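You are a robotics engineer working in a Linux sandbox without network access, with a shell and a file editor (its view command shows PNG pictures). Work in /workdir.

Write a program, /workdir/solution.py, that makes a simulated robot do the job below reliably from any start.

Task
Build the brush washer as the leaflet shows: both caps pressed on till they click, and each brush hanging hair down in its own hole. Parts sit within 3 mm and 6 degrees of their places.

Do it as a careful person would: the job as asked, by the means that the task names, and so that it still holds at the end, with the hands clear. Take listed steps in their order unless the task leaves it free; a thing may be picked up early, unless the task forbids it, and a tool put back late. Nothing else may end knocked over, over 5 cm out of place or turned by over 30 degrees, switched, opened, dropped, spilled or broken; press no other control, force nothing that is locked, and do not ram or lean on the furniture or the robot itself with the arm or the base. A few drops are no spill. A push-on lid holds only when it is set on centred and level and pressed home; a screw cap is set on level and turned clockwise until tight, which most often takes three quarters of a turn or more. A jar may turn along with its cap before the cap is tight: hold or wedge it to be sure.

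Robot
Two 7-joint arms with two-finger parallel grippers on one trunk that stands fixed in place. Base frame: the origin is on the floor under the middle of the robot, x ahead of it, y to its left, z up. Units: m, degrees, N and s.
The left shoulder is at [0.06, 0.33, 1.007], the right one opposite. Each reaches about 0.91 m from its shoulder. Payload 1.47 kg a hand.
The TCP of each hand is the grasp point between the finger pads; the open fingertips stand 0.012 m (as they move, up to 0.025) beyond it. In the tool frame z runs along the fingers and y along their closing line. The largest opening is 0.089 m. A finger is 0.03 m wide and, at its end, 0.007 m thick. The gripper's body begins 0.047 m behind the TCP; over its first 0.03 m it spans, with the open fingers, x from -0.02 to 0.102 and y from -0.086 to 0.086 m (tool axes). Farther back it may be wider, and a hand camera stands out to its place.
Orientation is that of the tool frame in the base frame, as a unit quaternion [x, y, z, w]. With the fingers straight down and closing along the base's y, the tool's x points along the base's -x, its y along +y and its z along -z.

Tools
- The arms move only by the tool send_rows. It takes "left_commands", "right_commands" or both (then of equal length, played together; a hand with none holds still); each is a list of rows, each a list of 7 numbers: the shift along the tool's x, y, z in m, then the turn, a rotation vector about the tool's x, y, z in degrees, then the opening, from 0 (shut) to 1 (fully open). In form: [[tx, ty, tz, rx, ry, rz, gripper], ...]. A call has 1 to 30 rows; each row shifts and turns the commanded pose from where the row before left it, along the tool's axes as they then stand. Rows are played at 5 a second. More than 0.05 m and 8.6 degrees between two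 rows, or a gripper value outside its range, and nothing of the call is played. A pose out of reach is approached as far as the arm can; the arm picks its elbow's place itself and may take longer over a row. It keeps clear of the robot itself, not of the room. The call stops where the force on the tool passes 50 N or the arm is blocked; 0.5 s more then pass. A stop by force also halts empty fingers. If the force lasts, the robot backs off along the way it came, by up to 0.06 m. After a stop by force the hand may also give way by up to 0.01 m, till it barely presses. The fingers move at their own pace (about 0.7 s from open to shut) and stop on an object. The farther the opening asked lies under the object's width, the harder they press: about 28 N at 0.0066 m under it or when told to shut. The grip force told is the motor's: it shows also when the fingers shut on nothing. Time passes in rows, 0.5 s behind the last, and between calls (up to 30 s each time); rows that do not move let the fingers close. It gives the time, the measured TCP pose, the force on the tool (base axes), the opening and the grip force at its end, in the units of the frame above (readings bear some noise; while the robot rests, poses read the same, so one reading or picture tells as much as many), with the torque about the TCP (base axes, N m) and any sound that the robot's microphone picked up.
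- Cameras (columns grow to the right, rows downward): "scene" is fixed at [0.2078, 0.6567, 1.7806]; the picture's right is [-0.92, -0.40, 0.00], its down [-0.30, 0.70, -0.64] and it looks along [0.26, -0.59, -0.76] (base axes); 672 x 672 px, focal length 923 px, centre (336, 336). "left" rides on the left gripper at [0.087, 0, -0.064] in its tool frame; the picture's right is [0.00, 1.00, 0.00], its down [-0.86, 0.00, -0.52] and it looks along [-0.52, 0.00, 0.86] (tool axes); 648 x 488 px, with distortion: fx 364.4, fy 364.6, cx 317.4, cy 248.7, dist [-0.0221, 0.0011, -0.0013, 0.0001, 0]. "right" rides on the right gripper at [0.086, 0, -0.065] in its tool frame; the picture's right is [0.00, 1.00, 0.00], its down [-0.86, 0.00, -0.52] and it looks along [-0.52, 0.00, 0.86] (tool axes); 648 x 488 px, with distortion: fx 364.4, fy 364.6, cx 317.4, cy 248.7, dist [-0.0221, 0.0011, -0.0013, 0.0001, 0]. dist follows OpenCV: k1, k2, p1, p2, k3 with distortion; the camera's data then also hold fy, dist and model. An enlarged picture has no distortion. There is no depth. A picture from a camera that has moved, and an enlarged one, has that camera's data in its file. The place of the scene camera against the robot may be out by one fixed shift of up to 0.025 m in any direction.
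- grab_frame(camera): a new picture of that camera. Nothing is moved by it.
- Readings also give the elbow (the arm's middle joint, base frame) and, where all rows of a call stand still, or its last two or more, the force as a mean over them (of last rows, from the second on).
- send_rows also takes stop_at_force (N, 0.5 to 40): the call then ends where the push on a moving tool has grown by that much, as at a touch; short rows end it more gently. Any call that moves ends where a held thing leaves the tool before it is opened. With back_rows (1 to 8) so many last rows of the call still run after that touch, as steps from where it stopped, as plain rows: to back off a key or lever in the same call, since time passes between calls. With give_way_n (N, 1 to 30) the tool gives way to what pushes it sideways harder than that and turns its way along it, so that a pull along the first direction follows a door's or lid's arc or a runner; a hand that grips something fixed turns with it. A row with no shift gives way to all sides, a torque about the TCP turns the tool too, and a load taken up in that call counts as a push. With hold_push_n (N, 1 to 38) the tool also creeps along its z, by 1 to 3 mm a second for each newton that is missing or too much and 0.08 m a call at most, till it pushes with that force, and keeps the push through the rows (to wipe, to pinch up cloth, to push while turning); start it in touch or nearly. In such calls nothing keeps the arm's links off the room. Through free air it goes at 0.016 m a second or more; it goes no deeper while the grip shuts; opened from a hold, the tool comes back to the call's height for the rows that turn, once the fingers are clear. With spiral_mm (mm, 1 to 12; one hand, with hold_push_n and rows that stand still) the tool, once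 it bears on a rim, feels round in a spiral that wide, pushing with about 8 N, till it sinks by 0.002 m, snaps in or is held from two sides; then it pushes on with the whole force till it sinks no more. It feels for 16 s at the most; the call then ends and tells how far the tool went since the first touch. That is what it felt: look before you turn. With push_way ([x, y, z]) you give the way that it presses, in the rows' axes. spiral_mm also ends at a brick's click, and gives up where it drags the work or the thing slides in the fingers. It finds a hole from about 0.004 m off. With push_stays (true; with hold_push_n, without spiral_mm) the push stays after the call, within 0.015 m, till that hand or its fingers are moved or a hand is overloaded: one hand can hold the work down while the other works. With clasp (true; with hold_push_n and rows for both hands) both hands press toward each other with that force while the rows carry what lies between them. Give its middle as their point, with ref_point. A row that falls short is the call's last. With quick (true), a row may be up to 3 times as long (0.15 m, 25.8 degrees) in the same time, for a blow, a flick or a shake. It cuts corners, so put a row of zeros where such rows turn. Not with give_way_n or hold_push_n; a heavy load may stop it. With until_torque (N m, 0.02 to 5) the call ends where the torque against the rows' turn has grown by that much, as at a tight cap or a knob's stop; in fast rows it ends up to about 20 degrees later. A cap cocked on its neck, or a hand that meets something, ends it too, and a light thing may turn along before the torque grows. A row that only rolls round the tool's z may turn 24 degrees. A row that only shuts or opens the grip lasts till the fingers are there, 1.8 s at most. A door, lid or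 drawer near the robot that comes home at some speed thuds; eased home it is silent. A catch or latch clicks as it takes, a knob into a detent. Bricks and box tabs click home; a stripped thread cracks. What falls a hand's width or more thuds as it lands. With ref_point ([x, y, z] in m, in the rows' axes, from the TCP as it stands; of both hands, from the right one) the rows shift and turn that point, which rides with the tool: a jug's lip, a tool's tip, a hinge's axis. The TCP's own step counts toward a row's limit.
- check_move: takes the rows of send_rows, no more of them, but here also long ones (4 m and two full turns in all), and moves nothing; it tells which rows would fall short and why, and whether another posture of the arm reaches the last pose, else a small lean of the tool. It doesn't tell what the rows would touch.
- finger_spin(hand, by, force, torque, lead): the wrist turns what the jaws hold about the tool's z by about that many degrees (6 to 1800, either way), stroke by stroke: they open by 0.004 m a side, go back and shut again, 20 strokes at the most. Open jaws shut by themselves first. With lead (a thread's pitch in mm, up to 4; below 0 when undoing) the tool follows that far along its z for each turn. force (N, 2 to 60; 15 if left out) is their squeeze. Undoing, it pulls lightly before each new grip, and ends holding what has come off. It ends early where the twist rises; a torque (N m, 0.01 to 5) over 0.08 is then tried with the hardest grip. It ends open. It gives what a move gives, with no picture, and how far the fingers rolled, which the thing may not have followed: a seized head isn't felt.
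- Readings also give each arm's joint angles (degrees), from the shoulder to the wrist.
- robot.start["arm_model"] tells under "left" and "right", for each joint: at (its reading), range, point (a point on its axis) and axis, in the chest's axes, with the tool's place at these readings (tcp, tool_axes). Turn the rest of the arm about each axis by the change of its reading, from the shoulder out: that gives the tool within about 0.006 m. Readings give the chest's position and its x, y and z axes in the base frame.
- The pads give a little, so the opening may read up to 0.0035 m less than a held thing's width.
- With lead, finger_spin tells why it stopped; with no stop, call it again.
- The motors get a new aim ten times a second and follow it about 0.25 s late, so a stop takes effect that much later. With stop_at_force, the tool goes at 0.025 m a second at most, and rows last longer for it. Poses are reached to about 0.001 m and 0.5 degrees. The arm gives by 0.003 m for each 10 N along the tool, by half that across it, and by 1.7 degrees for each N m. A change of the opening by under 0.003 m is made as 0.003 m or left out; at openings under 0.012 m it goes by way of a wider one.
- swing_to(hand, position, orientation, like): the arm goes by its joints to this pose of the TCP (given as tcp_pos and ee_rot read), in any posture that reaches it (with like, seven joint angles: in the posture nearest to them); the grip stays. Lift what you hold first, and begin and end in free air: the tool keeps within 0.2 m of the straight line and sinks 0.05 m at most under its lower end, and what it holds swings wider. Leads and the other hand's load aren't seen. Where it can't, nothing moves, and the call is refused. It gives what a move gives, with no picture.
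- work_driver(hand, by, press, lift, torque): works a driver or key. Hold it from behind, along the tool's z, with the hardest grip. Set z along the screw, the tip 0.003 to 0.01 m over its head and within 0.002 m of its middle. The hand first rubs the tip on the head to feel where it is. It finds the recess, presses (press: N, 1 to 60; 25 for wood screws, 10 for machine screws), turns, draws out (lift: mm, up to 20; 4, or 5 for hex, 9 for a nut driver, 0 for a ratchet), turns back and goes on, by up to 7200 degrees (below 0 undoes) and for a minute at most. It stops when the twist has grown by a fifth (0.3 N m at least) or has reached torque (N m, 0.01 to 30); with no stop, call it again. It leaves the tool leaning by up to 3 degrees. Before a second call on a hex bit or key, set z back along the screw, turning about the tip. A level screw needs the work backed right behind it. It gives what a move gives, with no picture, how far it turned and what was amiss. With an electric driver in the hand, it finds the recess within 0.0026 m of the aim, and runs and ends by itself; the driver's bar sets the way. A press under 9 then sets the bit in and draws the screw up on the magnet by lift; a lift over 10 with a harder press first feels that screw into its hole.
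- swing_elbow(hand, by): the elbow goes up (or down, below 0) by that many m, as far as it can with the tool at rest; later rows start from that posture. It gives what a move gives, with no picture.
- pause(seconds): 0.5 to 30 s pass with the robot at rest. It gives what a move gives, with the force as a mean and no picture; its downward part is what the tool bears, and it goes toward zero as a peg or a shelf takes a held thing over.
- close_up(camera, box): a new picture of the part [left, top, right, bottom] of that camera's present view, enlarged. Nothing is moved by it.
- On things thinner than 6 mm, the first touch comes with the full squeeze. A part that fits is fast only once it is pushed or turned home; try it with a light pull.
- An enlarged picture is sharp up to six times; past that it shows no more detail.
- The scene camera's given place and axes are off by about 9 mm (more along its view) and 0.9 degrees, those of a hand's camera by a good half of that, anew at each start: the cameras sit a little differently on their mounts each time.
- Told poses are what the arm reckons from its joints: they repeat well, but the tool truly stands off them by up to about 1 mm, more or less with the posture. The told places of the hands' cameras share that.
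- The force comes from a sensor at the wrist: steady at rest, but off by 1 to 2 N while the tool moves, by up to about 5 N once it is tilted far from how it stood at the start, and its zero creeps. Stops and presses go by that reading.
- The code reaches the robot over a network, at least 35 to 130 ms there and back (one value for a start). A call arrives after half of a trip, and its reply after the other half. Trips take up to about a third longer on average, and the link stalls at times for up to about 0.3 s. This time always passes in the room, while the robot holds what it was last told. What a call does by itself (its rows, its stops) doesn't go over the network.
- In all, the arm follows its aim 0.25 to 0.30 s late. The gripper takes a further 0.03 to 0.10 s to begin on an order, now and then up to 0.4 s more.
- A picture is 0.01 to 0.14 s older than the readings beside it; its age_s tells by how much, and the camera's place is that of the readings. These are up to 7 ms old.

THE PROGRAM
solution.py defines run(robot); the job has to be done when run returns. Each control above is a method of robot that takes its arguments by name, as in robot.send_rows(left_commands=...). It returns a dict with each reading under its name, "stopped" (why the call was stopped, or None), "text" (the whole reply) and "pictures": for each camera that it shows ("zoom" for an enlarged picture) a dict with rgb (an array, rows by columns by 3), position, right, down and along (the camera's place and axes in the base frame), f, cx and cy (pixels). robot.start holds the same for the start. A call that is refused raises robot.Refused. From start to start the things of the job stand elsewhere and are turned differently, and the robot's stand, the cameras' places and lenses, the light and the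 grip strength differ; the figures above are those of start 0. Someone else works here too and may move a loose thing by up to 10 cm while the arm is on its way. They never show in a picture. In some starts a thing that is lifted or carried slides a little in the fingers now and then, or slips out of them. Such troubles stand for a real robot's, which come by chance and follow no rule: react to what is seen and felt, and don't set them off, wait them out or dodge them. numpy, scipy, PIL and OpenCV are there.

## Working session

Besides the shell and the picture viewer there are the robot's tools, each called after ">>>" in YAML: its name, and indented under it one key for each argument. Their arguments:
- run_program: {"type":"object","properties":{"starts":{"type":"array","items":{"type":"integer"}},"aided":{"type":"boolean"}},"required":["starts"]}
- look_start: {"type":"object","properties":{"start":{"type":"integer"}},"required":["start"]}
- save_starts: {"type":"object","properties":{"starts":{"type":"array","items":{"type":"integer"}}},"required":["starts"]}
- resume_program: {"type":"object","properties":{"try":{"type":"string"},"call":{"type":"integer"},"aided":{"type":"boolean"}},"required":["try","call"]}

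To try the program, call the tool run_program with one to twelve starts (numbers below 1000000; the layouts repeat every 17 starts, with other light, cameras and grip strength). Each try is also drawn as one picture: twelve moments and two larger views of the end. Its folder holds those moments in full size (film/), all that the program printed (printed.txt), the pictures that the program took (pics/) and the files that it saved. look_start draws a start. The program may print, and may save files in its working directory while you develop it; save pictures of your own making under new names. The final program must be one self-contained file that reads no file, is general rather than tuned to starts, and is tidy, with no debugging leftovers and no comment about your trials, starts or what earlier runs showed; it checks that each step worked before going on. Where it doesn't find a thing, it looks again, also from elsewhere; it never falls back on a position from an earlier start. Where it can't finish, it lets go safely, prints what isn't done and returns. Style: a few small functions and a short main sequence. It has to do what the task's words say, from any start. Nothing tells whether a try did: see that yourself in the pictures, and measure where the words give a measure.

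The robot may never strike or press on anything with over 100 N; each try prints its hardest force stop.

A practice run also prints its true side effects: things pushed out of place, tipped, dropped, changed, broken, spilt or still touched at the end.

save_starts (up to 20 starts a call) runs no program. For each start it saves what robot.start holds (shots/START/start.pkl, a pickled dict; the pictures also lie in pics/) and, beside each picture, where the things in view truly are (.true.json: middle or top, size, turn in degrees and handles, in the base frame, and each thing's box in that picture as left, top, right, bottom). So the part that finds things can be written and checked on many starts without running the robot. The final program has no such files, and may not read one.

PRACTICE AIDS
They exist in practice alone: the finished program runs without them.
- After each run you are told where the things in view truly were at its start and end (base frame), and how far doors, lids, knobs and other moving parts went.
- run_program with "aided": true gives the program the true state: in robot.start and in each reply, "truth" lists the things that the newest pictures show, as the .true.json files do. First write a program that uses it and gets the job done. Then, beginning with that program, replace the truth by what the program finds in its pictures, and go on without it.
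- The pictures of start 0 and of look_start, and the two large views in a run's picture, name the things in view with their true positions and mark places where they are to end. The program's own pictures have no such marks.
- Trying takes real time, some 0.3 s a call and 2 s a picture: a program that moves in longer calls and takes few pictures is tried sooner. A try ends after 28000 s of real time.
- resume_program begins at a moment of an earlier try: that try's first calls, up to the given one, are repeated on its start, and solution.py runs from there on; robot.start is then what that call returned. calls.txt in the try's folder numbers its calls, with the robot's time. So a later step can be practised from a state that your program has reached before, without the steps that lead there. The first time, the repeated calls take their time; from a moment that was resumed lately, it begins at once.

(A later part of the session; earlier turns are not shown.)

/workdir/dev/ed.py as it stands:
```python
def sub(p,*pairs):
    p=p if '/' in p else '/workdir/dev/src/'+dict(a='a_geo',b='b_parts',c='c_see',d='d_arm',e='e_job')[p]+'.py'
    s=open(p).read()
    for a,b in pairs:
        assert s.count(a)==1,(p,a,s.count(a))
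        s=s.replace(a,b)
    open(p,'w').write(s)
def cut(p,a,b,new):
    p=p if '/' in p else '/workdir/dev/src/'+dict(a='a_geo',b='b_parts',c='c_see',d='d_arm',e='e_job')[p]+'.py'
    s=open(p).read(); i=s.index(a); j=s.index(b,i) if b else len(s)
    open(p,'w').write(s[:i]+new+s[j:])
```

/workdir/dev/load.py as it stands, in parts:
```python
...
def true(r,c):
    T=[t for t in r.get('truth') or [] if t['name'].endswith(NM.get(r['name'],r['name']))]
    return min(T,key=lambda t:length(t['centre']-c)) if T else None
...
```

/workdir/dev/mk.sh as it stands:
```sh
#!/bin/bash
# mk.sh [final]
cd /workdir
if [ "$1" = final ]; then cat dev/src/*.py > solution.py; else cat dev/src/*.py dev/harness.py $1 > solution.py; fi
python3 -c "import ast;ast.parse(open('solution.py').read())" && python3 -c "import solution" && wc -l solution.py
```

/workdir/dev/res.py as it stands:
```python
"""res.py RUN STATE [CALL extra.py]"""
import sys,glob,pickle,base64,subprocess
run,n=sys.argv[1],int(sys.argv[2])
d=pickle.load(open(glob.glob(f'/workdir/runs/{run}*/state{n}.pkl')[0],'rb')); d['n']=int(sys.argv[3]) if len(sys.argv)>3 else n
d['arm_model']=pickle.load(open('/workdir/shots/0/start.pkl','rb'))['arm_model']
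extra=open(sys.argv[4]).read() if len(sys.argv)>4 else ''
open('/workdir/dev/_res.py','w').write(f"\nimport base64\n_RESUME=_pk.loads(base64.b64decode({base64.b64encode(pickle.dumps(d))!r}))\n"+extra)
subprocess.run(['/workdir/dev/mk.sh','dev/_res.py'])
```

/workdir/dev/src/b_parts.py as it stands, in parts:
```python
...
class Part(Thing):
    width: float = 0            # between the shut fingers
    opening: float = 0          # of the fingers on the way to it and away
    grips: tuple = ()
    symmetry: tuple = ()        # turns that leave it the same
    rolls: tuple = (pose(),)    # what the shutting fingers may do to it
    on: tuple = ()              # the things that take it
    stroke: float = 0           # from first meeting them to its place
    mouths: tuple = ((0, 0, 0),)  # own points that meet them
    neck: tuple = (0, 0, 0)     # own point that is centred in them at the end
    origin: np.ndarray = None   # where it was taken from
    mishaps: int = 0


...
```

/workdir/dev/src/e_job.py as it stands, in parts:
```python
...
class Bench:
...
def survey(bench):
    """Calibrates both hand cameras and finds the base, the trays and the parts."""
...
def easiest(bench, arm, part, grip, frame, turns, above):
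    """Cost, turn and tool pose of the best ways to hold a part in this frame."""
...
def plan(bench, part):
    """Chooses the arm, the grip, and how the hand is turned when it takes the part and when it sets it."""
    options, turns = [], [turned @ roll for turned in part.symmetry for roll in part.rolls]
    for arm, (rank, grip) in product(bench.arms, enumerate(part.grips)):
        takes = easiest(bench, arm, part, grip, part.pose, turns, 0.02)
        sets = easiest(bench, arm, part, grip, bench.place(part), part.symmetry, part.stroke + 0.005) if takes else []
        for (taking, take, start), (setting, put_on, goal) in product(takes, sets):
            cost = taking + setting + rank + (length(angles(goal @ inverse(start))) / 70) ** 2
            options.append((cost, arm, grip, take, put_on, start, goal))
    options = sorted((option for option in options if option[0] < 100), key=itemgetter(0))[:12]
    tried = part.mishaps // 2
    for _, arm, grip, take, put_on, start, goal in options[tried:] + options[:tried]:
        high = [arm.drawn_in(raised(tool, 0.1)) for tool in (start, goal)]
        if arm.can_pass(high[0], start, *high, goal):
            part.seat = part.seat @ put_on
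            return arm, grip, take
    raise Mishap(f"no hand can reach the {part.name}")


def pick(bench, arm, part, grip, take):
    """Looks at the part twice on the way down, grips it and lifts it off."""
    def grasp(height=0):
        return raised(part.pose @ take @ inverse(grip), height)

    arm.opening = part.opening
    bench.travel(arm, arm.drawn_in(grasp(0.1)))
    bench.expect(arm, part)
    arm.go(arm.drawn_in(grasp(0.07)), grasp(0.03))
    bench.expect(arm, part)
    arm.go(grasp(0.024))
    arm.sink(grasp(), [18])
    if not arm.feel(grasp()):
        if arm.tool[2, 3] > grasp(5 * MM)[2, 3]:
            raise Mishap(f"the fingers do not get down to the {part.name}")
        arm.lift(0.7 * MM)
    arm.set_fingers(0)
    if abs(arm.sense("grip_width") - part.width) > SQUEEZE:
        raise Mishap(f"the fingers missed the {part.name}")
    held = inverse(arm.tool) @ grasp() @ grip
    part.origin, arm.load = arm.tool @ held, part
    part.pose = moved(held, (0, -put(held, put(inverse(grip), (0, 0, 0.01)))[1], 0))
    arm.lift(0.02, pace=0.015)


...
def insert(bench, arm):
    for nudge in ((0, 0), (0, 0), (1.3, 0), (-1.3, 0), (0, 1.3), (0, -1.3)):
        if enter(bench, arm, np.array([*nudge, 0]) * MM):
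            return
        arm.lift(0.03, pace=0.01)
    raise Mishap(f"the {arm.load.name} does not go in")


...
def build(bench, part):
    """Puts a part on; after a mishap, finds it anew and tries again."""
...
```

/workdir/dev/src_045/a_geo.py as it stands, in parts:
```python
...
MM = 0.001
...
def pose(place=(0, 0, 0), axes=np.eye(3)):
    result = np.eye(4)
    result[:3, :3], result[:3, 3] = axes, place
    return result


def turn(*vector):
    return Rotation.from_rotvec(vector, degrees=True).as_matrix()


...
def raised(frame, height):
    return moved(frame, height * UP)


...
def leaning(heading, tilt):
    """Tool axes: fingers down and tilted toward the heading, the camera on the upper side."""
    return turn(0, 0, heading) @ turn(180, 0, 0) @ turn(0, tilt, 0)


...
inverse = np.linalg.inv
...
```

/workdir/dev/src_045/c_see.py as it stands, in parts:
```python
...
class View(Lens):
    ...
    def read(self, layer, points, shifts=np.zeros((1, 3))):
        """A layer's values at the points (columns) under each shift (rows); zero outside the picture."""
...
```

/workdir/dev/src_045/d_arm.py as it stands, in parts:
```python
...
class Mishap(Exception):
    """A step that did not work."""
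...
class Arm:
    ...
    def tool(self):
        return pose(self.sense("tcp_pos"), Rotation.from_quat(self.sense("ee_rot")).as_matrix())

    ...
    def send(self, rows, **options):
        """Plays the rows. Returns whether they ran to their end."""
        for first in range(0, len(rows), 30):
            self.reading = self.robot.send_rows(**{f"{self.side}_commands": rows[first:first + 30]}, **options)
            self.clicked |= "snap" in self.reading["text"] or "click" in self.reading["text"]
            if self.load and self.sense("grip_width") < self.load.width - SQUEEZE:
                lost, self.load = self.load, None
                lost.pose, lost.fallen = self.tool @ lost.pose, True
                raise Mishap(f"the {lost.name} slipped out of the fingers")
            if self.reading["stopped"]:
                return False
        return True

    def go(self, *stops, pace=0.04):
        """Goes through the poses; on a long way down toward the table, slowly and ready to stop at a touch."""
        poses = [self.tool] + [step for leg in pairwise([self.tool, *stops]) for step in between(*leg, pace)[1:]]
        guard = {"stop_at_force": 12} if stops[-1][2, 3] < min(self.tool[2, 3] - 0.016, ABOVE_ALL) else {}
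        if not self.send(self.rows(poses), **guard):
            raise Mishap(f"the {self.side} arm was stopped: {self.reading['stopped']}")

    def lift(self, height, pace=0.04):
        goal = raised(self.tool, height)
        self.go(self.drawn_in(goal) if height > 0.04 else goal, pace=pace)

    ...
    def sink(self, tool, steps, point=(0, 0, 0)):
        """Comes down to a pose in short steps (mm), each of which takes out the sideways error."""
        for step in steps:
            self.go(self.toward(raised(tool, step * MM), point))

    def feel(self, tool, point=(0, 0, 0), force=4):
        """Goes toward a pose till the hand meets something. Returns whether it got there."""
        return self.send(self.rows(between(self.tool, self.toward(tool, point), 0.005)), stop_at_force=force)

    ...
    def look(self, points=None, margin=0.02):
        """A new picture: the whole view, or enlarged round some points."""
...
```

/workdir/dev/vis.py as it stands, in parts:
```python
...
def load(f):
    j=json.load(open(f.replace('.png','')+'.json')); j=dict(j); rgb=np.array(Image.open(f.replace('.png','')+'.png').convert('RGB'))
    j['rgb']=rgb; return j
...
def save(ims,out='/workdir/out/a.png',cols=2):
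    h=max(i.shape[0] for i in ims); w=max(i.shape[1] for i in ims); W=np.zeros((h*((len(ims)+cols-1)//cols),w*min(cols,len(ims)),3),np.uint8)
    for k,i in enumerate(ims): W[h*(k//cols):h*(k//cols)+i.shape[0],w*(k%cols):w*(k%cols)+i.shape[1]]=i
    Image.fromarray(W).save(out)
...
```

View /workdir/out/a.png

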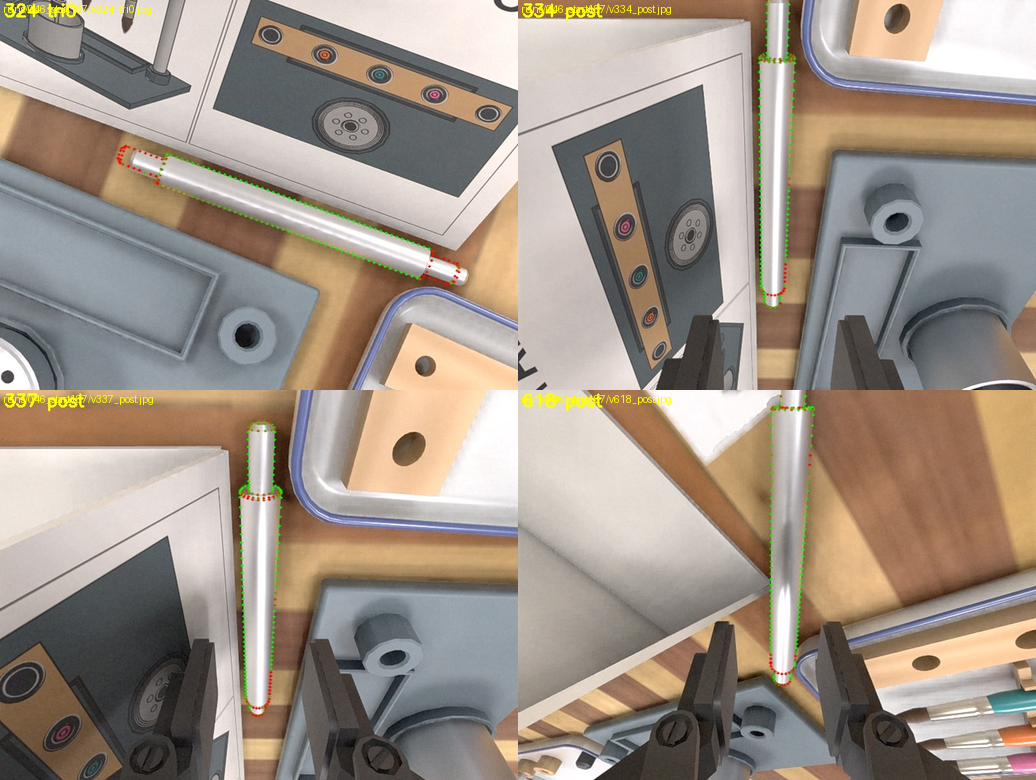

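```bash
cd /workdir && python3 - <<'EOF'
import glob,re,os
n=0
for d in sorted(glob.glob('runs/0*_start*')):
    f=d+'/log2.txt'
    if not os.path.exists(f): continue
    t=open(f).read()
    if 'DROP' in t or '=====' not in t or '===== pot' not in t: continue
    n+=1
    m=re.findall(r'MISHAP the (\w+ ?\w*) slipped',t)
    if m:
        p=open(d+'/printed.txt').read()
        print(os.path.basename(d),m,'STOPPED' if 'Stopped' in p else 'ok',sorted(set(re.findall(r'Trying again: (.*)\.',p)))[:4])
print(n)
EOF
python3 - <<'EOF'
import json,glob
for s in range(17):
    f=f'/workdir/shots/{s}/pics/000_scene.true.json'
    try: T=json.load(open(f))
    except Exception as e:
        fs=glob.glob(f'/workdir/shots/{s}/**/*scene*.true.json',recursive=True); T=json.load(open(fs[0]))
    T=T if isinstance(T,list) else T.get('things',T)
    g=lambda n:[t for t in T if n in t['name']]
    b,l=g('washer base'),g('leaflet')
    if b and l: print(s,[round((x-y)*1e3) for x,y in zip(l[0]['centre'],b[0]['centre'])],l[0].get('size'),l[0].get('turn',l[0].get('yaw')),l[0].get('tilt'))
EOF
```

```text
021_start21 ['rail'] STOPPED ['no hand can reach the rail', 'the fingers missed the rail', 'the rail slipped out of the fingers']
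025_start112 ['post'] STOPPED ['no hand can reach the post', 'the post is not where it should be', 'the post slipped out of the fingers']
036_start124 ['pot'] ok ['the post does not go in', 'the pot slipped out of the fingers', 'the teal brush is not where it should be']
042_start167 ['sieve'] STOPPED ['forced pot', 'forced sieve', 'the sieve is nowhere to be seen', 'the sieve slipped out of the fingers']
042_start168 ['pot'] STOPPED ['forced cap', 'forced post', 'forced pot', 'forced rail']
046_start187 ['post', 'post'] STOPPED ['no hand can reach the post', 'the fingers do not get down to the post', 'the post slipped out of the fingers']
046_start188 ['post'] ok ['the post slipped out of the fingers']
70
1 [241, 43, 119] [0.42, 0.193, 0.265] -90.0 0
11 [242, 25, 119] [0.42, 0.193, 0.265] -90.0 0
13 [239, 30, 119] [0.42, 0.193, 0.265] -90.0 0
16 [234, 37, 119] [0.42, 0.193, 0.265] -90.0 0
```

```bash
cd /workdir && cat > /tmp/e.py <<'EOF'
import sys; sys.path.insert(0,'/workdir/dev')
from ed import *
sub('d',
("""lost.pose, lost.fallen = self.tool @ lost.pose, True""","""lost.pose, lost.fallen, lost.opening = self.tool @ lost.pose, True, lost.width + 0.008"""))
EOF
python3 /tmp/e.py; ls runs/046_start187/state*; grep -E '^\[(23[4-9]|24[0-2]) ' runs/046_start187/log2.txt | cut -c1-90; sed -n '234,246p' runs/046_start187/calls.txt; cat dev/drop.py
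cat > dev/x187.py <<'EOF'
def _run0(robot):
    bench=Bench(robot); survey(bench); p=bench.parts[2]
    p.pose=pose((.652,-.106,.82)); p.fallen=True; p.mishaps=1; p.opening=p.width+.008
    try: build(bench,p); print('built')
    except Mishap as e: print('Stopped',e)
EOF
```

```text
runs/046_start187/state148.pkl
runs/046_start187/state181.pkl
runs/046_start187/state218.pkl
[234 285s]     send l 1 [ 652.3 -105.9  940.3] F [0.0, -0.6, -0.2] w 10.1 0 q 
[235 286s]     send l 2 [ 652.1 -105.8 1000.3] F [0.2, -0.6, -0.3] w 10.1 0 q 
[236 287s]     send l 1 [ 652.1 -105.9 1000.4] F [0.1, -0.6, -0.2] w 88.7 0 q 
[237 292s]     send l 19 [ 420.2  449.6 1100. ] F [0.1, -1.0, -0.4] w 88.7 0 q [-113, 86, 
[238 292s]     send l 1 [ 420.6  450.1 1100.2] F [0.2, -0.5, -0.3] w 88.7 0 q 
[239 295s]     send r 9 [ 531.1 -184.8 1099.5] F [-1.3, 0.9, 1.1] w 88.7 0 q [-104, 44, 12
[240 296s]     send r 2 [ 531.  -187.1 1055. ] F [-1.4, 0.9, 0.9] w 88.7 0 q 
[242 297s]   see base 0.62 at [623.6 -52.  760. ] moved [0.8 0.2 0. ] [-0.  -0.   0.5] err
[242 297s]   see post 0.15 at [ 657.4 -147.6  774.1] moved [0.3 0.3 0.1] [-2.  -3.7 -0. ] 
234 284.7 s send_rows
235 285.7 s send_rows
236 287.1 s send_rows
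237 291.6 s send_rows
238 292.4 s send_rows
239 294.9 s send_rows
240 295.9 s send_rows
241 296.9 s pause
242 296.9 s close_up
243 299.5 s send_rows
244 300.3 s send_rows
245 301.4 s pause
246 301.4 s close_up

# ======== forced drops (practice only)
import random as _rnd
_DROP = {}
_send0 = Arm.send
def _send(s, rows, **o):
    if s.load is not None and s.opening == 0:
        if not _DROP:
            _rnd.seed(int(abs(s.robot.start['left_tcp_pos'][0]) * 1e4) + SEED); _DROP['todo'] = {n: _rnd.choice([1, 1, 1, 1, 2, 3]) for n in _rnd.sample(DROPS, NDROP)}; LOG('DROPPLAN', _DROP['todo'])
        n = s.load.name
        if n in _DROP['todo']:
            _DROP['todo'][n] -= 1
            if _DROP['todo'][n] < 0:
                del _DROP['todo'][n]; k = _rnd.randrange(len(rows)); LOG('DROP', n, k, 'of', len(rows))
                if k: s.robot.send_rows(**{f"{s.side}_commands": rows[:k]})
                s.robot.send_rows(**{f"{s.side}_commands": [[0] * 6 + [(s.load.width + .004) / WIDE]]})
                rows = [[0] * 7]
    return _send0(s, rows, **o)
Arm.send = _send
DROPS, NDROP, SEED = ['pot', 'post', 'rail'], 1, 2
```

```bash
cd /workdir && python3 dev/res.py 046_start187 218 238 dev/x187.py
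```

```text
1330 solution.py
```

>>> resume_program:
  try: "046_start187"
  call: 238
  aided: true

```text
start 187: the program ran to its end; ended at 1085 s after 450 calls; force stops 0; side effects: none; picture: runs/047_start187/film.png
truly, at the start (base frame, m): washer base middle [0.623, -0.052, 0.774], turned -91.0 degrees; rinsing pot middle [0.569, 0.291, 0.792], turned -95.0 degrees; pot sieve middle [0.561, 0.202, 0.801], turned -95.0 degrees; washer post middle [0.659, 0.288, 0.845], turned -95.0 degrees; washer post middle [0.654, 0.229, 0.845], turned -95.0 degrees; brush rail middle [0.667, -0.322, 0.769], turned -93.0 degrees; orange brush middle [0.577, -0.319, 0.778], turned -3.0 degrees; teal brush middle [0.621, -0.321, 0.778], turned -3.0 degrees; pink brush middle [0.533, -0.316, 0.778], turned -3.0 degrees; post cap middle [0.645, 0.139, 0.772], turned -95.0 degrees; post cap middle [0.591, 0.144, 0.772], turned -95.0 degrees; hanging part tray middle [0.601, -0.318, 0.768], turned -93.0 degrees
truly, at the end (base frame, m): washer base middle [0.623, -0.052, 0.774], turned -91.0 degrees; rinsing pot middle [0.593, -0.052, 0.8], turned -125.0 degrees; pot sieve middle [0.592, -0.051, 0.813], turned -91.0 degrees; washer post middle [0.659, 0.288, 0.845], turned -95.0 degrees; washer post middle [0.714, -0.152, 0.767], turned -179.0 degrees; brush rail middle [0.667, -0.322, 0.769], turned -93.0 degrees; orange brush middle [0.577, -0.319, 0.778], turned -3.0 degrees; teal brush middle [0.621, -0.321, 0.778], turned -3.0 degrees; pink brush middle [0.533, -0.316, 0.778], turned -3.0 degrees; post cap middle [0.645, 0.139, 0.772], turned -95.0 degrees; post cap middle [0.591, 0.144, 0.772], turned -95.0 degrees; blank sheet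 middle [0.58, -0.56, 0.76], its own corners [[0.499, -0.483, 0.761], [0.511, -0.648, 0.761], [0.66, -0.637, 0.761], [0.649, -0.473, 0.761]], 100% lying open; hanging part tray middle [0.601, -0.318, 0.768], turned -93.0 degrees; washer part tray middle [0.598, 0.223, 0.77], turned -95.0 degrees
truly, parts that move: brush drawer slides from 0 (shut) to 300 (open) mm: 0 at the start, 0 to 0 on the way, 0 at the end
Trying again: the fingers do not get down to the post.
Trying again: the fingers do not get down to the post.
Trying again: the fingers do not get down to the post.
Trying again: the fingers do not get down to the post.
Trying again: the fingers do not get down to the post.
Stopped the post could not be put on
```

```bash
cd /workdir && awk '/PLAN post/{p=1} p' runs/047_start187/log2.txt | sed 's/q \[[^]]*\]//; s/  */ /g' | cut -c1-150 | head -32
```

```text
[313 410s] PLAN post right grip [3] head -89 roll -0.00 ext 0.587 crowd 1.7; head -1 roll 0.00 ext 0.355 crowd 0.0; 4.6s
[314 417s] send r 14 [ 668.6 -205.1 1097.4] F [-0.8, 0.1, 0.1] w 21.6 0 
[315 426s] send r 6 [ 714.8 -196.2 891.8] F [-0.4, 0.1, 0.2] w 21.6 0 q 
[317 427s] see post 0.50 at [713.2 -74.9 768.9] moved [ 0.2 -0.9 -0. ] [-0. -0. 0.] err [ 0.6 -2.3 2.2] tilt 90
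[318 431s] send r 3 [ 715.4 -198.1 820.2] F [-0.6, 0.3, 0.0] w 21.6 0 q 
[320 432s] see post 0.46 at [713.5 -75.3 768.9] moved [ 0.3 -0.4 -0. ] [-0. -0. -0.] err [ 0.9 -2.8 2.2] tilt 90
[321 433s] send r 1 [ 715.8 -198. 814.1] F [-0.5, 0.5, -0.3] w 21.6 0 q 
[322 433s] send r 1 [ 716.1 -198.1 810.1] F [-1.5, -0.1, 1.8] w 21.6 0 q 
[323 434s] send r 4 [ 716. -197.9 809. ] F [-0.5, 0.0, -0.4] w 21.6 0 q stopped in row 2 (right hand): the force on the tool changed by as much as was
[323 434s] MISHAP the fingers do not get down to the post
[324 436s] send r 5 [ 716.3 -197.6 999.7] F [-0.5, 0.4, -0.7] w 21.6 0 q 
[325 437s] send r 1 [ 715.9 -197.3 1000.6] F [-0.4, 0.3, -0.3] w 88.7 0 q 
[326 442s] send r 16 [ 420.9 -451.4 1100.7] F [-0.1, 0.5, 0.6] w 88.7 0 
[327 442s] send r 1 [ 420.2 -450. 1099.4] F [-0.1, 0.6, 0.9] w 88.7 0 q 
[328 446s] send r 13 [ 677.4 -89.9 1098.6] F [-0.6, 0.5, 0.5] w 88.7 0 
[329 447s] send r 1 [ 675.6 -90.2 1080.6] F [-0.7, 0.7, 0.4] w 88.7 0 q 
[331 448s] search post 1.4s [715.1 -72.6 767. ] [ 744.4 -234.6 767. ] [ 715.6 -203.5 767. ] [749.5 -29.4 762. ] [609.8 -68.5 774.8] [720.3 -50.9 767. 
[333 450s] see post 0.67 at [713.6 -72.6 767. ] moved [-1.5 -0.1 0. ] [0. 0. 0.5] err [ 1.1 -0.1 0. ] tilt 90
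[333 450s] see post 0.72 at [713.6 -72.5 770.4] moved [-1.5 0.1 3.4] [0.8 0. 0.5] err [1.1 0.1 2.3] tilt 90
[334 454s] send r 9 [ 574.4 -53.8 1080.5] F [-0.5, 0.1, 1.6] w 88.7 0 
[335 455s] send r 1 [ 574.3 -53.9 1055.1] F [-0.4, 0.8, 1.6] w 88.7 0 q 
[338 460s] send r 14 [ 642.3 -306.7 1055.6] F [-2.4, 0.5, 0.1] w 88.7 0 
[339 460s] send r 1 [ 644.3 -307.8 1054.8] F [-2.6, 0.3, -0.3] w 88.7 0 q 
[342 464s] send r 8 [ 674.9 -91.3 1079.8] F [-0.3, 0.3, 0.5] w 88.7 0 
[343 465s] send r 1 [ 676.2 -89. 1081.4] F [-0.9, 0.6, 0.3] w 88.7 0 q 
[343 465s] TRI post 0.70 at [713.3 -73.8 768.2] axis [0.02, -1.0, 0.01] err [ 0.6 -1.3 1.6] tilt 90 1.9s
[343 465s] TRI post 0.43 at [ 716. -226. 768.5] axis [-0.02, 1.0, -0.01] err [0.7 5.4 0.8] tilt 90 1.8s
[345 470s] see post 0.37 at [ 743.2 -234.4 767. ] moved [-1.2 0.2 0. ] [-0. -0. -0.] err [27.2 -3. 0. ] tilt 90
[345 470s] see post 0.41 at [ 742.6 -231.8 774.5] moved [-1.8 2.8 7.5] [3. 0.1 0.2] err [26.2 -0.5 11.7] tilt 90
[346 473s] send r 9 [ 600.2 -53. 1082. ] F [-0.7, 0.5, 1.1] w 88.7 0 
[347 474s] send r 1 [ 600. -52.9 1064.1] F [-0.5, 0.4, 1.2] w 88.7 0 q 
[350 479s] send r 14 [ 667.5 -307.9 1065.8] F [-2.6, -0.1, -0.4] w 88.7 0 
```

```bash
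cd /workdir && cat > /tmp/e.py <<'EOF'
import sys; sys.path.insert(0,'/workdir/dev')
from ed import *
sub('e',
('''def pick(bench, arm, part, grip, take):
    """Looks at the part twice on the way down, grips it and lifts it off."""
    def grasp(height=0):
        return raised(part.pose @ take @ inverse(grip), height)
''','''def descend(arm, part, tool):
    """Lowers the open fingers round a part; a fallen one's height is less sure. Returns whether they got there."""
    arm.go(raised(tool, 0.024))
    arm.sink(tool, [18])
    if not arm.feel(raised(tool, -2 * MM if part.fallen else 0)):
        arm.lift(0.7 * MM)
    return arm.tool[2, 3] < tool[2, 3] + 5 * MM


def pick(bench, arm, part, grip, take):
    """Looks at the part twice on the way down, grips it and lifts it off. If blocked, tips the hand toward the robot."""
    def grasp(height=0, roll=0):
        return raised(part.pose @ take @ pose(axes=turn(0, 0, roll)) @ inverse(grip), height)
'''),
('''    arm.go(grasp(0.024))
    arm.sink(grasp(), [18])
    if not arm.feel(grasp()):
        if arm.tool[2, 3] > grasp(5 * MM)[2, 3]:
            raise Mishap(f"the fingers do not get down to the {part.name}")
        arm.lift(0.7 * MM)
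''','''    for tool in grasp(), min(grasp(roll=9), grasp(roll=-9), key=lambda tool: tool[0, 3]):
        if descend(arm, part, tool):
            break
    else:
        raise Mishap(f"the fingers do not get down to the {part.name}")
'''),
("held = inverse(arm.tool) @ grasp() @ grip","held = inverse(arm.tool) @ tool @ grip"))
EOF
python3 /tmp/e.py; python3 dev/res.py 046_start187 218 238 dev/x187.py
```

```text
1338 solution.py
```

>>> resume_program:
  try: "046_start187"
  call: 238
  aided: true

```text
start 187: the program ran to its end; ended at 1050 s after 437 calls; force stops 0; side effects: none; picture: runs/048_start187/film.png
truly, at the start (base frame, m): washer base middle [0.623, -0.052, 0.774], turned -91.0 degrees; rinsing pot middle [0.569, 0.291, 0.792], turned -95.0 degrees; pot sieve middle [0.561, 0.202, 0.801], turned -95.0 degrees; washer post middle [0.659, 0.288, 0.845], turned -95.0 degrees; washer post middle [0.654, 0.229, 0.845], turned -95.0 degrees; brush rail middle [0.667, -0.322, 0.769], turned -93.0 degrees; orange brush middle [0.577, -0.319, 0.778], turned -3.0 degrees; teal brush middle [0.621, -0.321, 0.778], turned -3.0 degrees; pink brush middle [0.533, -0.316, 0.778], turned -3.0 degrees; post cap middle [0.645, 0.139, 0.772], turned -95.0 degrees; post cap middle [0.591, 0.144, 0.772], turned -95.0 degrees; hanging part tray middle [0.601, -0.318, 0.768], turned -93.0 degrees
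truly, at the end (base frame, m): washer base middle [0.623, -0.052, 0.774], turned -91.0 degrees; rinsing pot middle [0.593, -0.052, 0.8], turned -125.0 degrees; pot sieve middle [0.592, -0.051, 0.813], turned -91.0 degrees; washer post middle [0.659, 0.288, 0.845], turned -95.0 degrees; washer post middle [0.714, -0.152, 0.767], turned -179.0 degrees; brush rail middle [0.668, -0.322, 0.769], turned -93.0 degrees; orange brush middle [0.577, -0.318, 0.778], turned -3.0 degrees; teal brush middle [0.621, -0.321, 0.778], turned -3.0 degrees; pink brush middle [0.533, -0.316, 0.778], turned -3.0 degrees; post cap middle [0.645, 0.139, 0.772], turned -95.0 degrees; post cap middle [0.591, 0.144, 0.772], turned -95.0 degrees; blank sheet middle [0.58, -0.56, 0.76], its own corners [[0.499, -0.483, 0.761], [0.511, -0.648, 0.761], [0.66, -0.637, 0.761], [0.649, -0.473, 0.761]], 100% lying open; hanging part tray middle [0.602, -0.318, 0.768], turned -93.0 degrees; washer part tray middle [0.598, 0.223, 0.77], turned -95.0 degrees
truly, parts that move: brush drawer slides from 0 (shut) to 300 (open) mm: 0 at the start, 0 to 0 on the way, 0 at the end
Trying again: the fingers do not get down to the post.
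Trying again: the fingers do not get down to the post.
Trying again: the fingers do not get down to the post.
Trying again: the fingers do not get down to the post.
Trying again: the fingers do not get down to the post.
Stopped the post could not be put on
```

```bash
cd /workdir && awk '/PLAN post/{p=1} p' runs/048_start187/log2.txt | sed 's/q \[[^]]*\]//; s/  */ /g' | cut -c1-130 | head -40
```

```text
[264 331s] PLAN post right grip [3] head -89 roll -0.00 ext 0.587 crowd 1.6; head -2 roll 0.00 ext 0.355 crowd 0.0; 5.0s
[265 338s] send r 13 [ 669.1 -206.2 1097.9] F [-0.8, 0.7, -0.3] w 21.6 0 
[266 347s] send r 6 [ 714.9 -196.7 892.4] F [-0.5, 0.2, 0.3] w 21.6 0 q 
[268 348s] see post 0.52 at [713.4 -75.1 768.7] moved [-0. -1.3 -0. ] [-0. -0. 0.1] err [ 0.9 -2.5 2.2] tilt 90
[269 352s] send r 2 [ 715.3 -197.2 821. ] F [-0.4, 0.1, 0.0] w 21.6 0 q 
[271 353s] see post 0.46 at [713.4 -75.5 768.7] moved [ 0. -0.4 -0. ] [-0. -0. -0.] err [ 0.8 -2.9 2.2] tilt 90
[272 354s] send r 1 [ 715.5 -198.6 815.4] F [-0.8, 0.7, 0.1] w 21.6 0 q 
[273 355s] send r 1 [ 714.8 -197.9 809. ] F [-1.3, 0.2, 1.0] w 21.6 0 q 
[274 356s] send r 4 [ 716.2 -197.9 808.1] F [-1.0, 0.3, -0.3] w 21.6 0 q stopped in row 3 (right hand): the force on the tool chan
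[275 357s] send r 1 [ 716.6 -197.8 809.5] F [-0.4, 0.2, -0.3] w 21.6 0 q 
[276 358s] send r 2 [ 711.3 -198.4 814.6] F [-0.5, 0.5, 0.1] w 21.6 0 q 
[277 359s] send r 1 [ 712.2 -197.5 808.2] F [-0.8, 0.5, 0.3] w 21.6 0 q 
[278 360s] send r 4 [ 712.5 -197.7 803. ] F [-1.1, 0.1, 1.4] w 22.0 0 q stopped in row 4 (right hand): the force on the tool chang
[279 361s] send r 1 [ 712.4 -197.8 803.2] F [-0.8, 0.2, 0.9] w 21.6 0 q 
[279 361s] MISHAP the fingers do not get down to the post
[280 362s] send r 5 [ 711.9 -198. 1000.3] F [-0.9, 0.7, 0.4] w 21.6 0 q 
[281 364s] send r 1 [ 712.7 -198.3 1000.4] F [-0.9, 0.4, 0.1] w 88.4 0 q 
[282 368s] send r 15 [ 420. -451. 1099.5] F [-0.4, 0.3, 0.7] w 88.7 0 
[283 368s] send r 1 [ 420.3 -450.7 1099.9] F [-0.3, 0.7, 0.8] w 88.7 0 q 
[284 372s] send r 13 [ 675.5 -88.7 1099.2] F [-0.9, 0.6, 0.8] w 88.4 0 
[285 373s] send r 1 [ 675.6 -89.5 1080.8] F [-0.4, 1.2, 0.9] w 88.7 0 q 
[287 374s] search post 1.4s [714.9 -72.7 767. ] [ 745.5 -231.8 767. ] [613.7 -68.7 774.5] [ 716.2 -212.7 767. ] [741.3 -92.7 767. 
[289 376s] see post 0.65 at [713.4 -72.8 767. ] moved [-1.4 -0.1 0. ] [0. 0. 0.5] err [ 0.9 -0.3 0. ] tilt 90
[289 376s] see post 0.70 at [713.4 -72.7 770.7] moved [-1.5 0. 3.7] [1. 0. 0.5] err [ 0.9 -0.2 2.4] tilt 90
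[290 380s] send r 9 [ 574.9 -54.7 1080.3] F [0.1, 0.3, 1.2] w 88.4 0 
[291 380s] send r 1 [ 573.6 -54.1 1055.2] F [-0.1, 0.3, 1.8] w 88.7 0 q 
[294 386s] send r 14 [ 643.4 -308.4 1054.2] F [-2.4, 0.1, 0.2] w 88.7 0 
[295 386s] send r 1 [ 642.7 -307.5 1055.4] F [-2.5, 0.1, 0.3] w 88.7 0 q 
[298 390s] send r 8 [ 676.1 -90.6 1079.4] F [-0.7, 0.7, 0.5] w 88.7 0 
[299 392s] send r 1 [ 675.3 -89.6 1079.3] F [-0.6, 0.7, 0.4] w 88.7 0 q 
[299 392s] TRI post 0.69 at [713.2 -73.8 768.3] axis [0.02, -1.0, 0.0] err [ 0.5 -1.3 1.6] tilt 90 1.7s
[299 392s] TRI post 0.44 at [ 716. -226.1 767.9] axis [-0.02, 1.0, -0.0] err [0.6 5.4 0.7] tilt 90 1.9s
[301 397s] see post 0.45 at [ 745.2 -233.9 767. ] moved [-0.3 -2.1 0. ] [-0. -0. 0.2] err [28.6 -2.5 0. ] tilt 90
[301 397s] see post 0.43 at [ 744.7 -231.9 769.1] moved [-0.7 -0. 2.1] [5.9 0.2 0.6] err [27.8 -0.8 10.2] tilt 90
[302 400s] send r 9 [ 603.1 -52.8 1080.3] F [0.0, 0.5, 1.3] w 88.7 0 
[303 401s] send r 1 [ 601.6 -54.5 1062.6] F [0.0, 0.4, 1.5] w 88.4 0 q 
[306 406s] send r 14 [ 668.1 -308.1 1063.1] F [-2.2, 0.2, 0.2] w 88.7 0 
[307 407s] send r 1 [ 668.4 -307.3 1063.1] F [-2.5, 0.2, 0.0] w 88.7 0 q 
[310 410s] send r 8 [ 678.1 -93.8 1078.7] F [0.9, -1.2, -0.4] w 88.4 0 
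[311 411s] send r 1 [ 672.7 -84.7 1080.7] F [-0.6, 0.3, 0.8] w 88.7 0 q 
```

```bash
cd /workdir
cat > dev/x187b.py <<'EOF'
def _run0(robot):
    bench=Bench(robot); survey(bench); L,R=bench.arms
    from PIL import Image
    Image.fromarray(robot.grab_frame(camera='right')['pictures']['right']['rgb']).save('r.png')
    p=np.array([.716,-.198,.80])
    goal=pose((.66,.0,.96),leaning(-78,75)); L.go(raised(goal,.12)); 
    Image.fromarray(L.look(p+np.array(list(product((-.08,.08),(0,),(-.04,.12)))),0).rgb).save('l.png')
    print(R.tool.round(3).tolist())
EOF
python3 dev/res.py 046_start187 218 278 dev/x187b.py
```

```text
1341 solution.py
```

>>> resume_program:
  try: "048_start187"
  call: 278

```text
start 187: the program ran to its end; ended at 366 s after 7 calls; force stops 0; side effects: bw tray b is still touched; picture: runs/049_start187/film.png
truly, at the start (base frame, m): washer base middle [0.623, -0.052, 0.774], turned -91.0 degrees; rinsing pot middle [0.569, 0.291, 0.792], turned -95.0 degrees; pot sieve middle [0.561, 0.202, 0.801], turned -95.0 degrees; washer post middle [0.659, 0.288, 0.845], turned -95.0 degrees; washer post middle [0.654, 0.229, 0.845], turned -95.0 degrees; brush rail middle [0.667, -0.322, 0.769], turned -93.0 degrees; orange brush middle [0.577, -0.319, 0.778], turned -3.0 degrees; teal brush middle [0.621, -0.321, 0.778], turned -3.0 degrees; pink brush middle [0.533, -0.316, 0.778], turned -3.0 degrees; post cap middle [0.645, 0.139, 0.772], turned -95.0 degrees; post cap middle [0.591, 0.144, 0.772], turned -95.0 degrees; hanging part tray middle [0.601, -0.318, 0.768], turned -93.0 degrees
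truly, at the end (base frame, m): washer base middle [0.623, -0.052, 0.774], turned -91.0 degrees; rinsing pot middle [0.593, -0.052, 0.8], turned -125.0 degrees; pot sieve middle [0.592, -0.051, 0.813], turned -91.0 degrees; washer post middle [0.659, 0.288, 0.845], turned -95.0 degrees; washer post middle [0.714, -0.152, 0.767], turned -179.0 degrees; brush rail middle [0.667, -0.322, 0.769], turned -93.0 degrees; orange brush middle [0.577, -0.319, 0.778], turned -3.0 degrees; teal brush middle [0.621, -0.321, 0.778], turned -3.0 degrees; pink brush middle [0.533, -0.316, 0.778], turned -3.0 degrees; post cap middle [0.645, 0.139, 0.772], turned -95.0 degrees; post cap middle [0.591, 0.144, 0.772], turned -95.0 degrees; hanging part tray middle [0.601, -0.318, 0.768], turned -93.0 degrees; washer leaflet middle [0.822, -0.011, 0.893], turned -88.0 degrees; flower painting middle [0.893, -0.32, 0.761], its own corners [[0.814, -0.238, 0.762], [0.825, -0.407, 0.763], [0.97, -0.4, 0.762], [0.964, -0.235, 0.762]], 100% lying open; brush drawer middle [0.646, 0.04, 0.648], slid to 0.0 (shut 0.0, open 0.3); paper towel middle [0.82, -0.495, 0.76], its own corners [[0.767, -0.414, 0.761], [0.74, -0.551, 0.76], [0.873, -0.577, 0.76], [0.899, -0.439, 0.761]], 100% lying open
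truly, parts that move: brush drawer slides from 0 (shut) to 300 (open) mm: 0 at the start, 0 to 0 on the way, 0 at the end
[[0.042, -0.988, 0.151, 0.712], [-0.985, -0.017, 0.169, -0.198], [-0.165, -0.156, -0.974, 0.803], [0.0, 0.0, 0.0, 1.0]]
```

```bash
cd /workdir && python3 - <<'EOF'
import cv2,numpy as np,glob
d=sorted(glob.glob('runs/04*_start187'))[-1]; print(d)
ims=[cv2.imread(f'{d}/{n}.png') for n in 'rl']
ims=[(255*(i/np.percentile(i,99)).clip(0,1)**.6).astype(np.uint8) for i in ims if i is not None]
cv2.imwrite('out/a.png',np.hstack(ims))
EOF
```

```text
runs/049_start187
```

View /workdir/out/a.png

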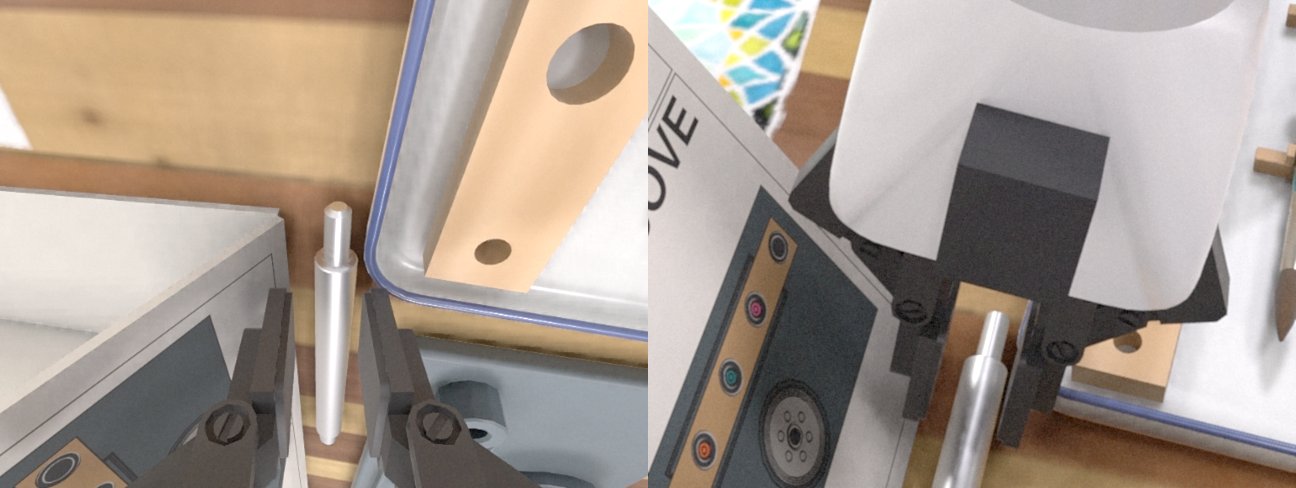

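```bash
cd /workdir && cat > /tmp/e.py <<'EOF'
import sys; sys.path.insert(0,'/workdir/dev')
from ed import *
sub('e',
('''    else:
        raise Mishap(f"the fingers do not get down''','''    else:
        part.blocked += (grip,)
        raise Mishap(f"the fingers do not get down'''),
('''        takes = easiest(bench, arm, part, grip, part.pose, turns, 0.02)
''','''        rank += 15 * sum(grip is blocked for blocked in part.blocked)
        takes = easiest(bench, arm, part, grip, part.pose, turns, 0.02)
'''),
('''"""Looks at the part twice on the way down, grips it and lifts it off. If blocked, tips the hand toward the robot."""''',
 '''"""Looks at the part twice on the way down, grips it and lifts it off; a blocked hand is tipped to the robot."""'''))
sub('b',
("""    mishaps: int = 0""","""    blocked: tuple = ()         # grips in which the fingers did not get down to it
    mishaps: int = 0"""))
EOF
python3 /tmp/e.py; python3 dev/res.py 046_start187 218 238 dev/x187.py
```

```text
1341 solution.py
```

>>> resume_program:
  try: "046_start187"
  call: 238
  aided: true

```text
start 187: the program ran to its end; ended at 527 s after 141 calls; force stops 0; side effects: none; picture: runs/050_start187/film.png
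truly, at the start (base frame, m): washer base middle [0.623, -0.052, 0.774], turned -91.0 degrees; rinsing pot middle [0.569, 0.291, 0.792], turned -95.0 degrees; pot sieve middle [0.561, 0.202, 0.801], turned -95.0 degrees; washer post middle [0.659, 0.288, 0.845], turned -95.0 degrees; washer post middle [0.654, 0.229, 0.845], turned -95.0 degrees; brush rail middle [0.667, -0.322, 0.769], turned -93.0 degrees; orange brush middle [0.577, -0.319, 0.778], turned -3.0 degrees; teal brush middle [0.621, -0.321, 0.778], turned -3.0 degrees; pink brush middle [0.533, -0.316, 0.778], turned -3.0 degrees; post cap middle [0.645, 0.139, 0.772], turned -95.0 degrees; post cap middle [0.591, 0.144, 0.772], turned -95.0 degrees; hanging part tray middle [0.601, -0.318, 0.768], turned -93.0 degrees
truly, at the end (base frame, m): washer base middle [0.623, -0.052, 0.774], turned -91.0 degrees; rinsing pot middle [0.593, -0.052, 0.8], turned -125.0 degrees; pot sieve middle [0.592, -0.051, 0.813], turned -91.0 degrees; washer post middle [0.659, 0.288, 0.845], turned -95.0 degrees; washer post middle [0.656, -0.147, 0.853], turned -112.0 degrees; brush rail middle [0.667, -0.322, 0.769], turned -93.0 degrees; orange brush middle [0.577, -0.319, 0.778], turned -3.0 degrees; teal brush middle [0.621, -0.321, 0.778], turned -3.0 degrees; pink brush middle [0.533, -0.316, 0.778], turned -3.0 degrees; post cap middle [0.645, 0.139, 0.772], turned -95.0 degrees; post cap middle [0.591, 0.144, 0.772], turned -95.0 degrees; blank sheet middle [0.58, -0.56, 0.76], its own corners [[0.499, -0.483, 0.761], [0.511, -0.648, 0.761], [0.66, -0.637, 0.761], [0.649, -0.473, 0.761]], 100% lying open; hanging part tray middle [0.601, -0.318, 0.768], turned -93.0 degrees; washer part tray middle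 [0.598, 0.223, 0.77], turned -95.0 degrees
truly, parts that move: brush drawer slides from 0 (shut) to 300 (open) mm: 0 at the start, 0 to 0 on the way, 0 at the end
Trying again: the fingers do not get down to the post.
built
```

```bash
cd /workdir && grep -E 'PLAN|MISHAP|stopped|held|w 1[0-9]\.[0-9] 2' runs/050_start187/log2.txt | sed 's/q \[[^]]*\]//; s/  */ /g' | cut -c1-120 | head -24
```

```text
[302 386s] PLAN post right grip [3] head -89 roll 0.00 ext 0.587 crowd 2.1; head -1 roll 0.00 ext 0.355 crowd 0.0; 4.3s
[312 412s] send r 4 [ 715.4 -196.2 801.6] F [-0.6, 0.8, 1.0] w 21.6 0 q stopped in row 3 (right hand): the force on the 
[316 415s] send r 4 [ 712.3 -196.7 803.4] F [-0.6, 0.3, 1.1] w 21.6 0 q stopped in row 3 (right hand): the force on the 
[317 416s] MISHAP the fingers do not get down to the post
[341 463s] PLAN post right grip [4] head -89 roll 0.00 ext 0.593 crowd 0.9; head 14 roll 0.00 ext 0.371 crowd 0.0; 4.2s
[351 488s] send r 4 [ 714.6 -158.4 801.7] F [-0.6, 0.5, -0.3] w 22.0 0 q stopped in row 3 (right hand): the force on the
[355 492s] send r 5 [ 712.1 -158.4 789.7] F [-0.7, 0.5, 0.7] w 22.0 0 q stopped in row 5 (right hand): the force on the 
[357 494s] send r 1 [ 711.8 -158.5 790.3] F [-0.3, 0.5, 0.0] w 13.7 28 q 
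[358 495s] send r 2 [ 711.8 -158.5 810. ] F [-0.4, 0.4, -1.0] w 13.7 28 q 
[359 501s] send r 19 [ 615.5 -233.8 896.9] F [-2.3, 0.4, 0.3] w 13.7 28 
[360 502s] send r 1 [ 615.6 -234.1 897.6] F [-2.6, 0.8, 0.2] w 13.7 28 q 
[364 504s] held post 0.67 at [-80.5 -0.9 36.2] moved [-1.1 -0.9 0.6] [ 0. -0.2 0.2] err [-0.5 -0.2 -0.4] tilt 1
[365 506s] send r 4 [ 634.1 -152.8 896.8] F [-2.5, 0.5, 0.8] w 13.7 28 q 
[366 507s] send r 1 [ 633.8 -154.6 885.4] F [-2.5, 0.8, 0.7] w 13.7 27 q 
[367 508s] send r 1 [ 634.8 -154. 881.8] F [-2.6, 0.5, 0.4] w 13.7 28 q 
[368 509s] send r 1 [ 633.6 -154.2 877.8] F [-2.6, 0.6, 0.4] w 13.7 28 q 
[369 509s] send r 1 [ 634.2 -153.1 875.7] F [-2.4, 0.5, 0.4] w 13.7 28 q 
[370 510s] send r 2 [ 634. -154. 866.8] F [-2.4, 1.3, 0.4] w 13.7 27 q 
[371 512s] send r 3 [ 634.1 -154.1 859.6] F [-2.5, 0.9, 1.2] w 13.7 28 q stopped in row 3 (right hand): the force on the
```

```bash
cd /workdir
sed -i "s/^DROPS, NDROP, SEED = .*/DROPS, NDROP, SEED = ['pot', 'sieve', 'post', 'rail', 'cap', 'teal brush'], 2, 3/" dev/drop.py; dev/mk.sh dev/drop.py
```

```text
1353 solution.py
```

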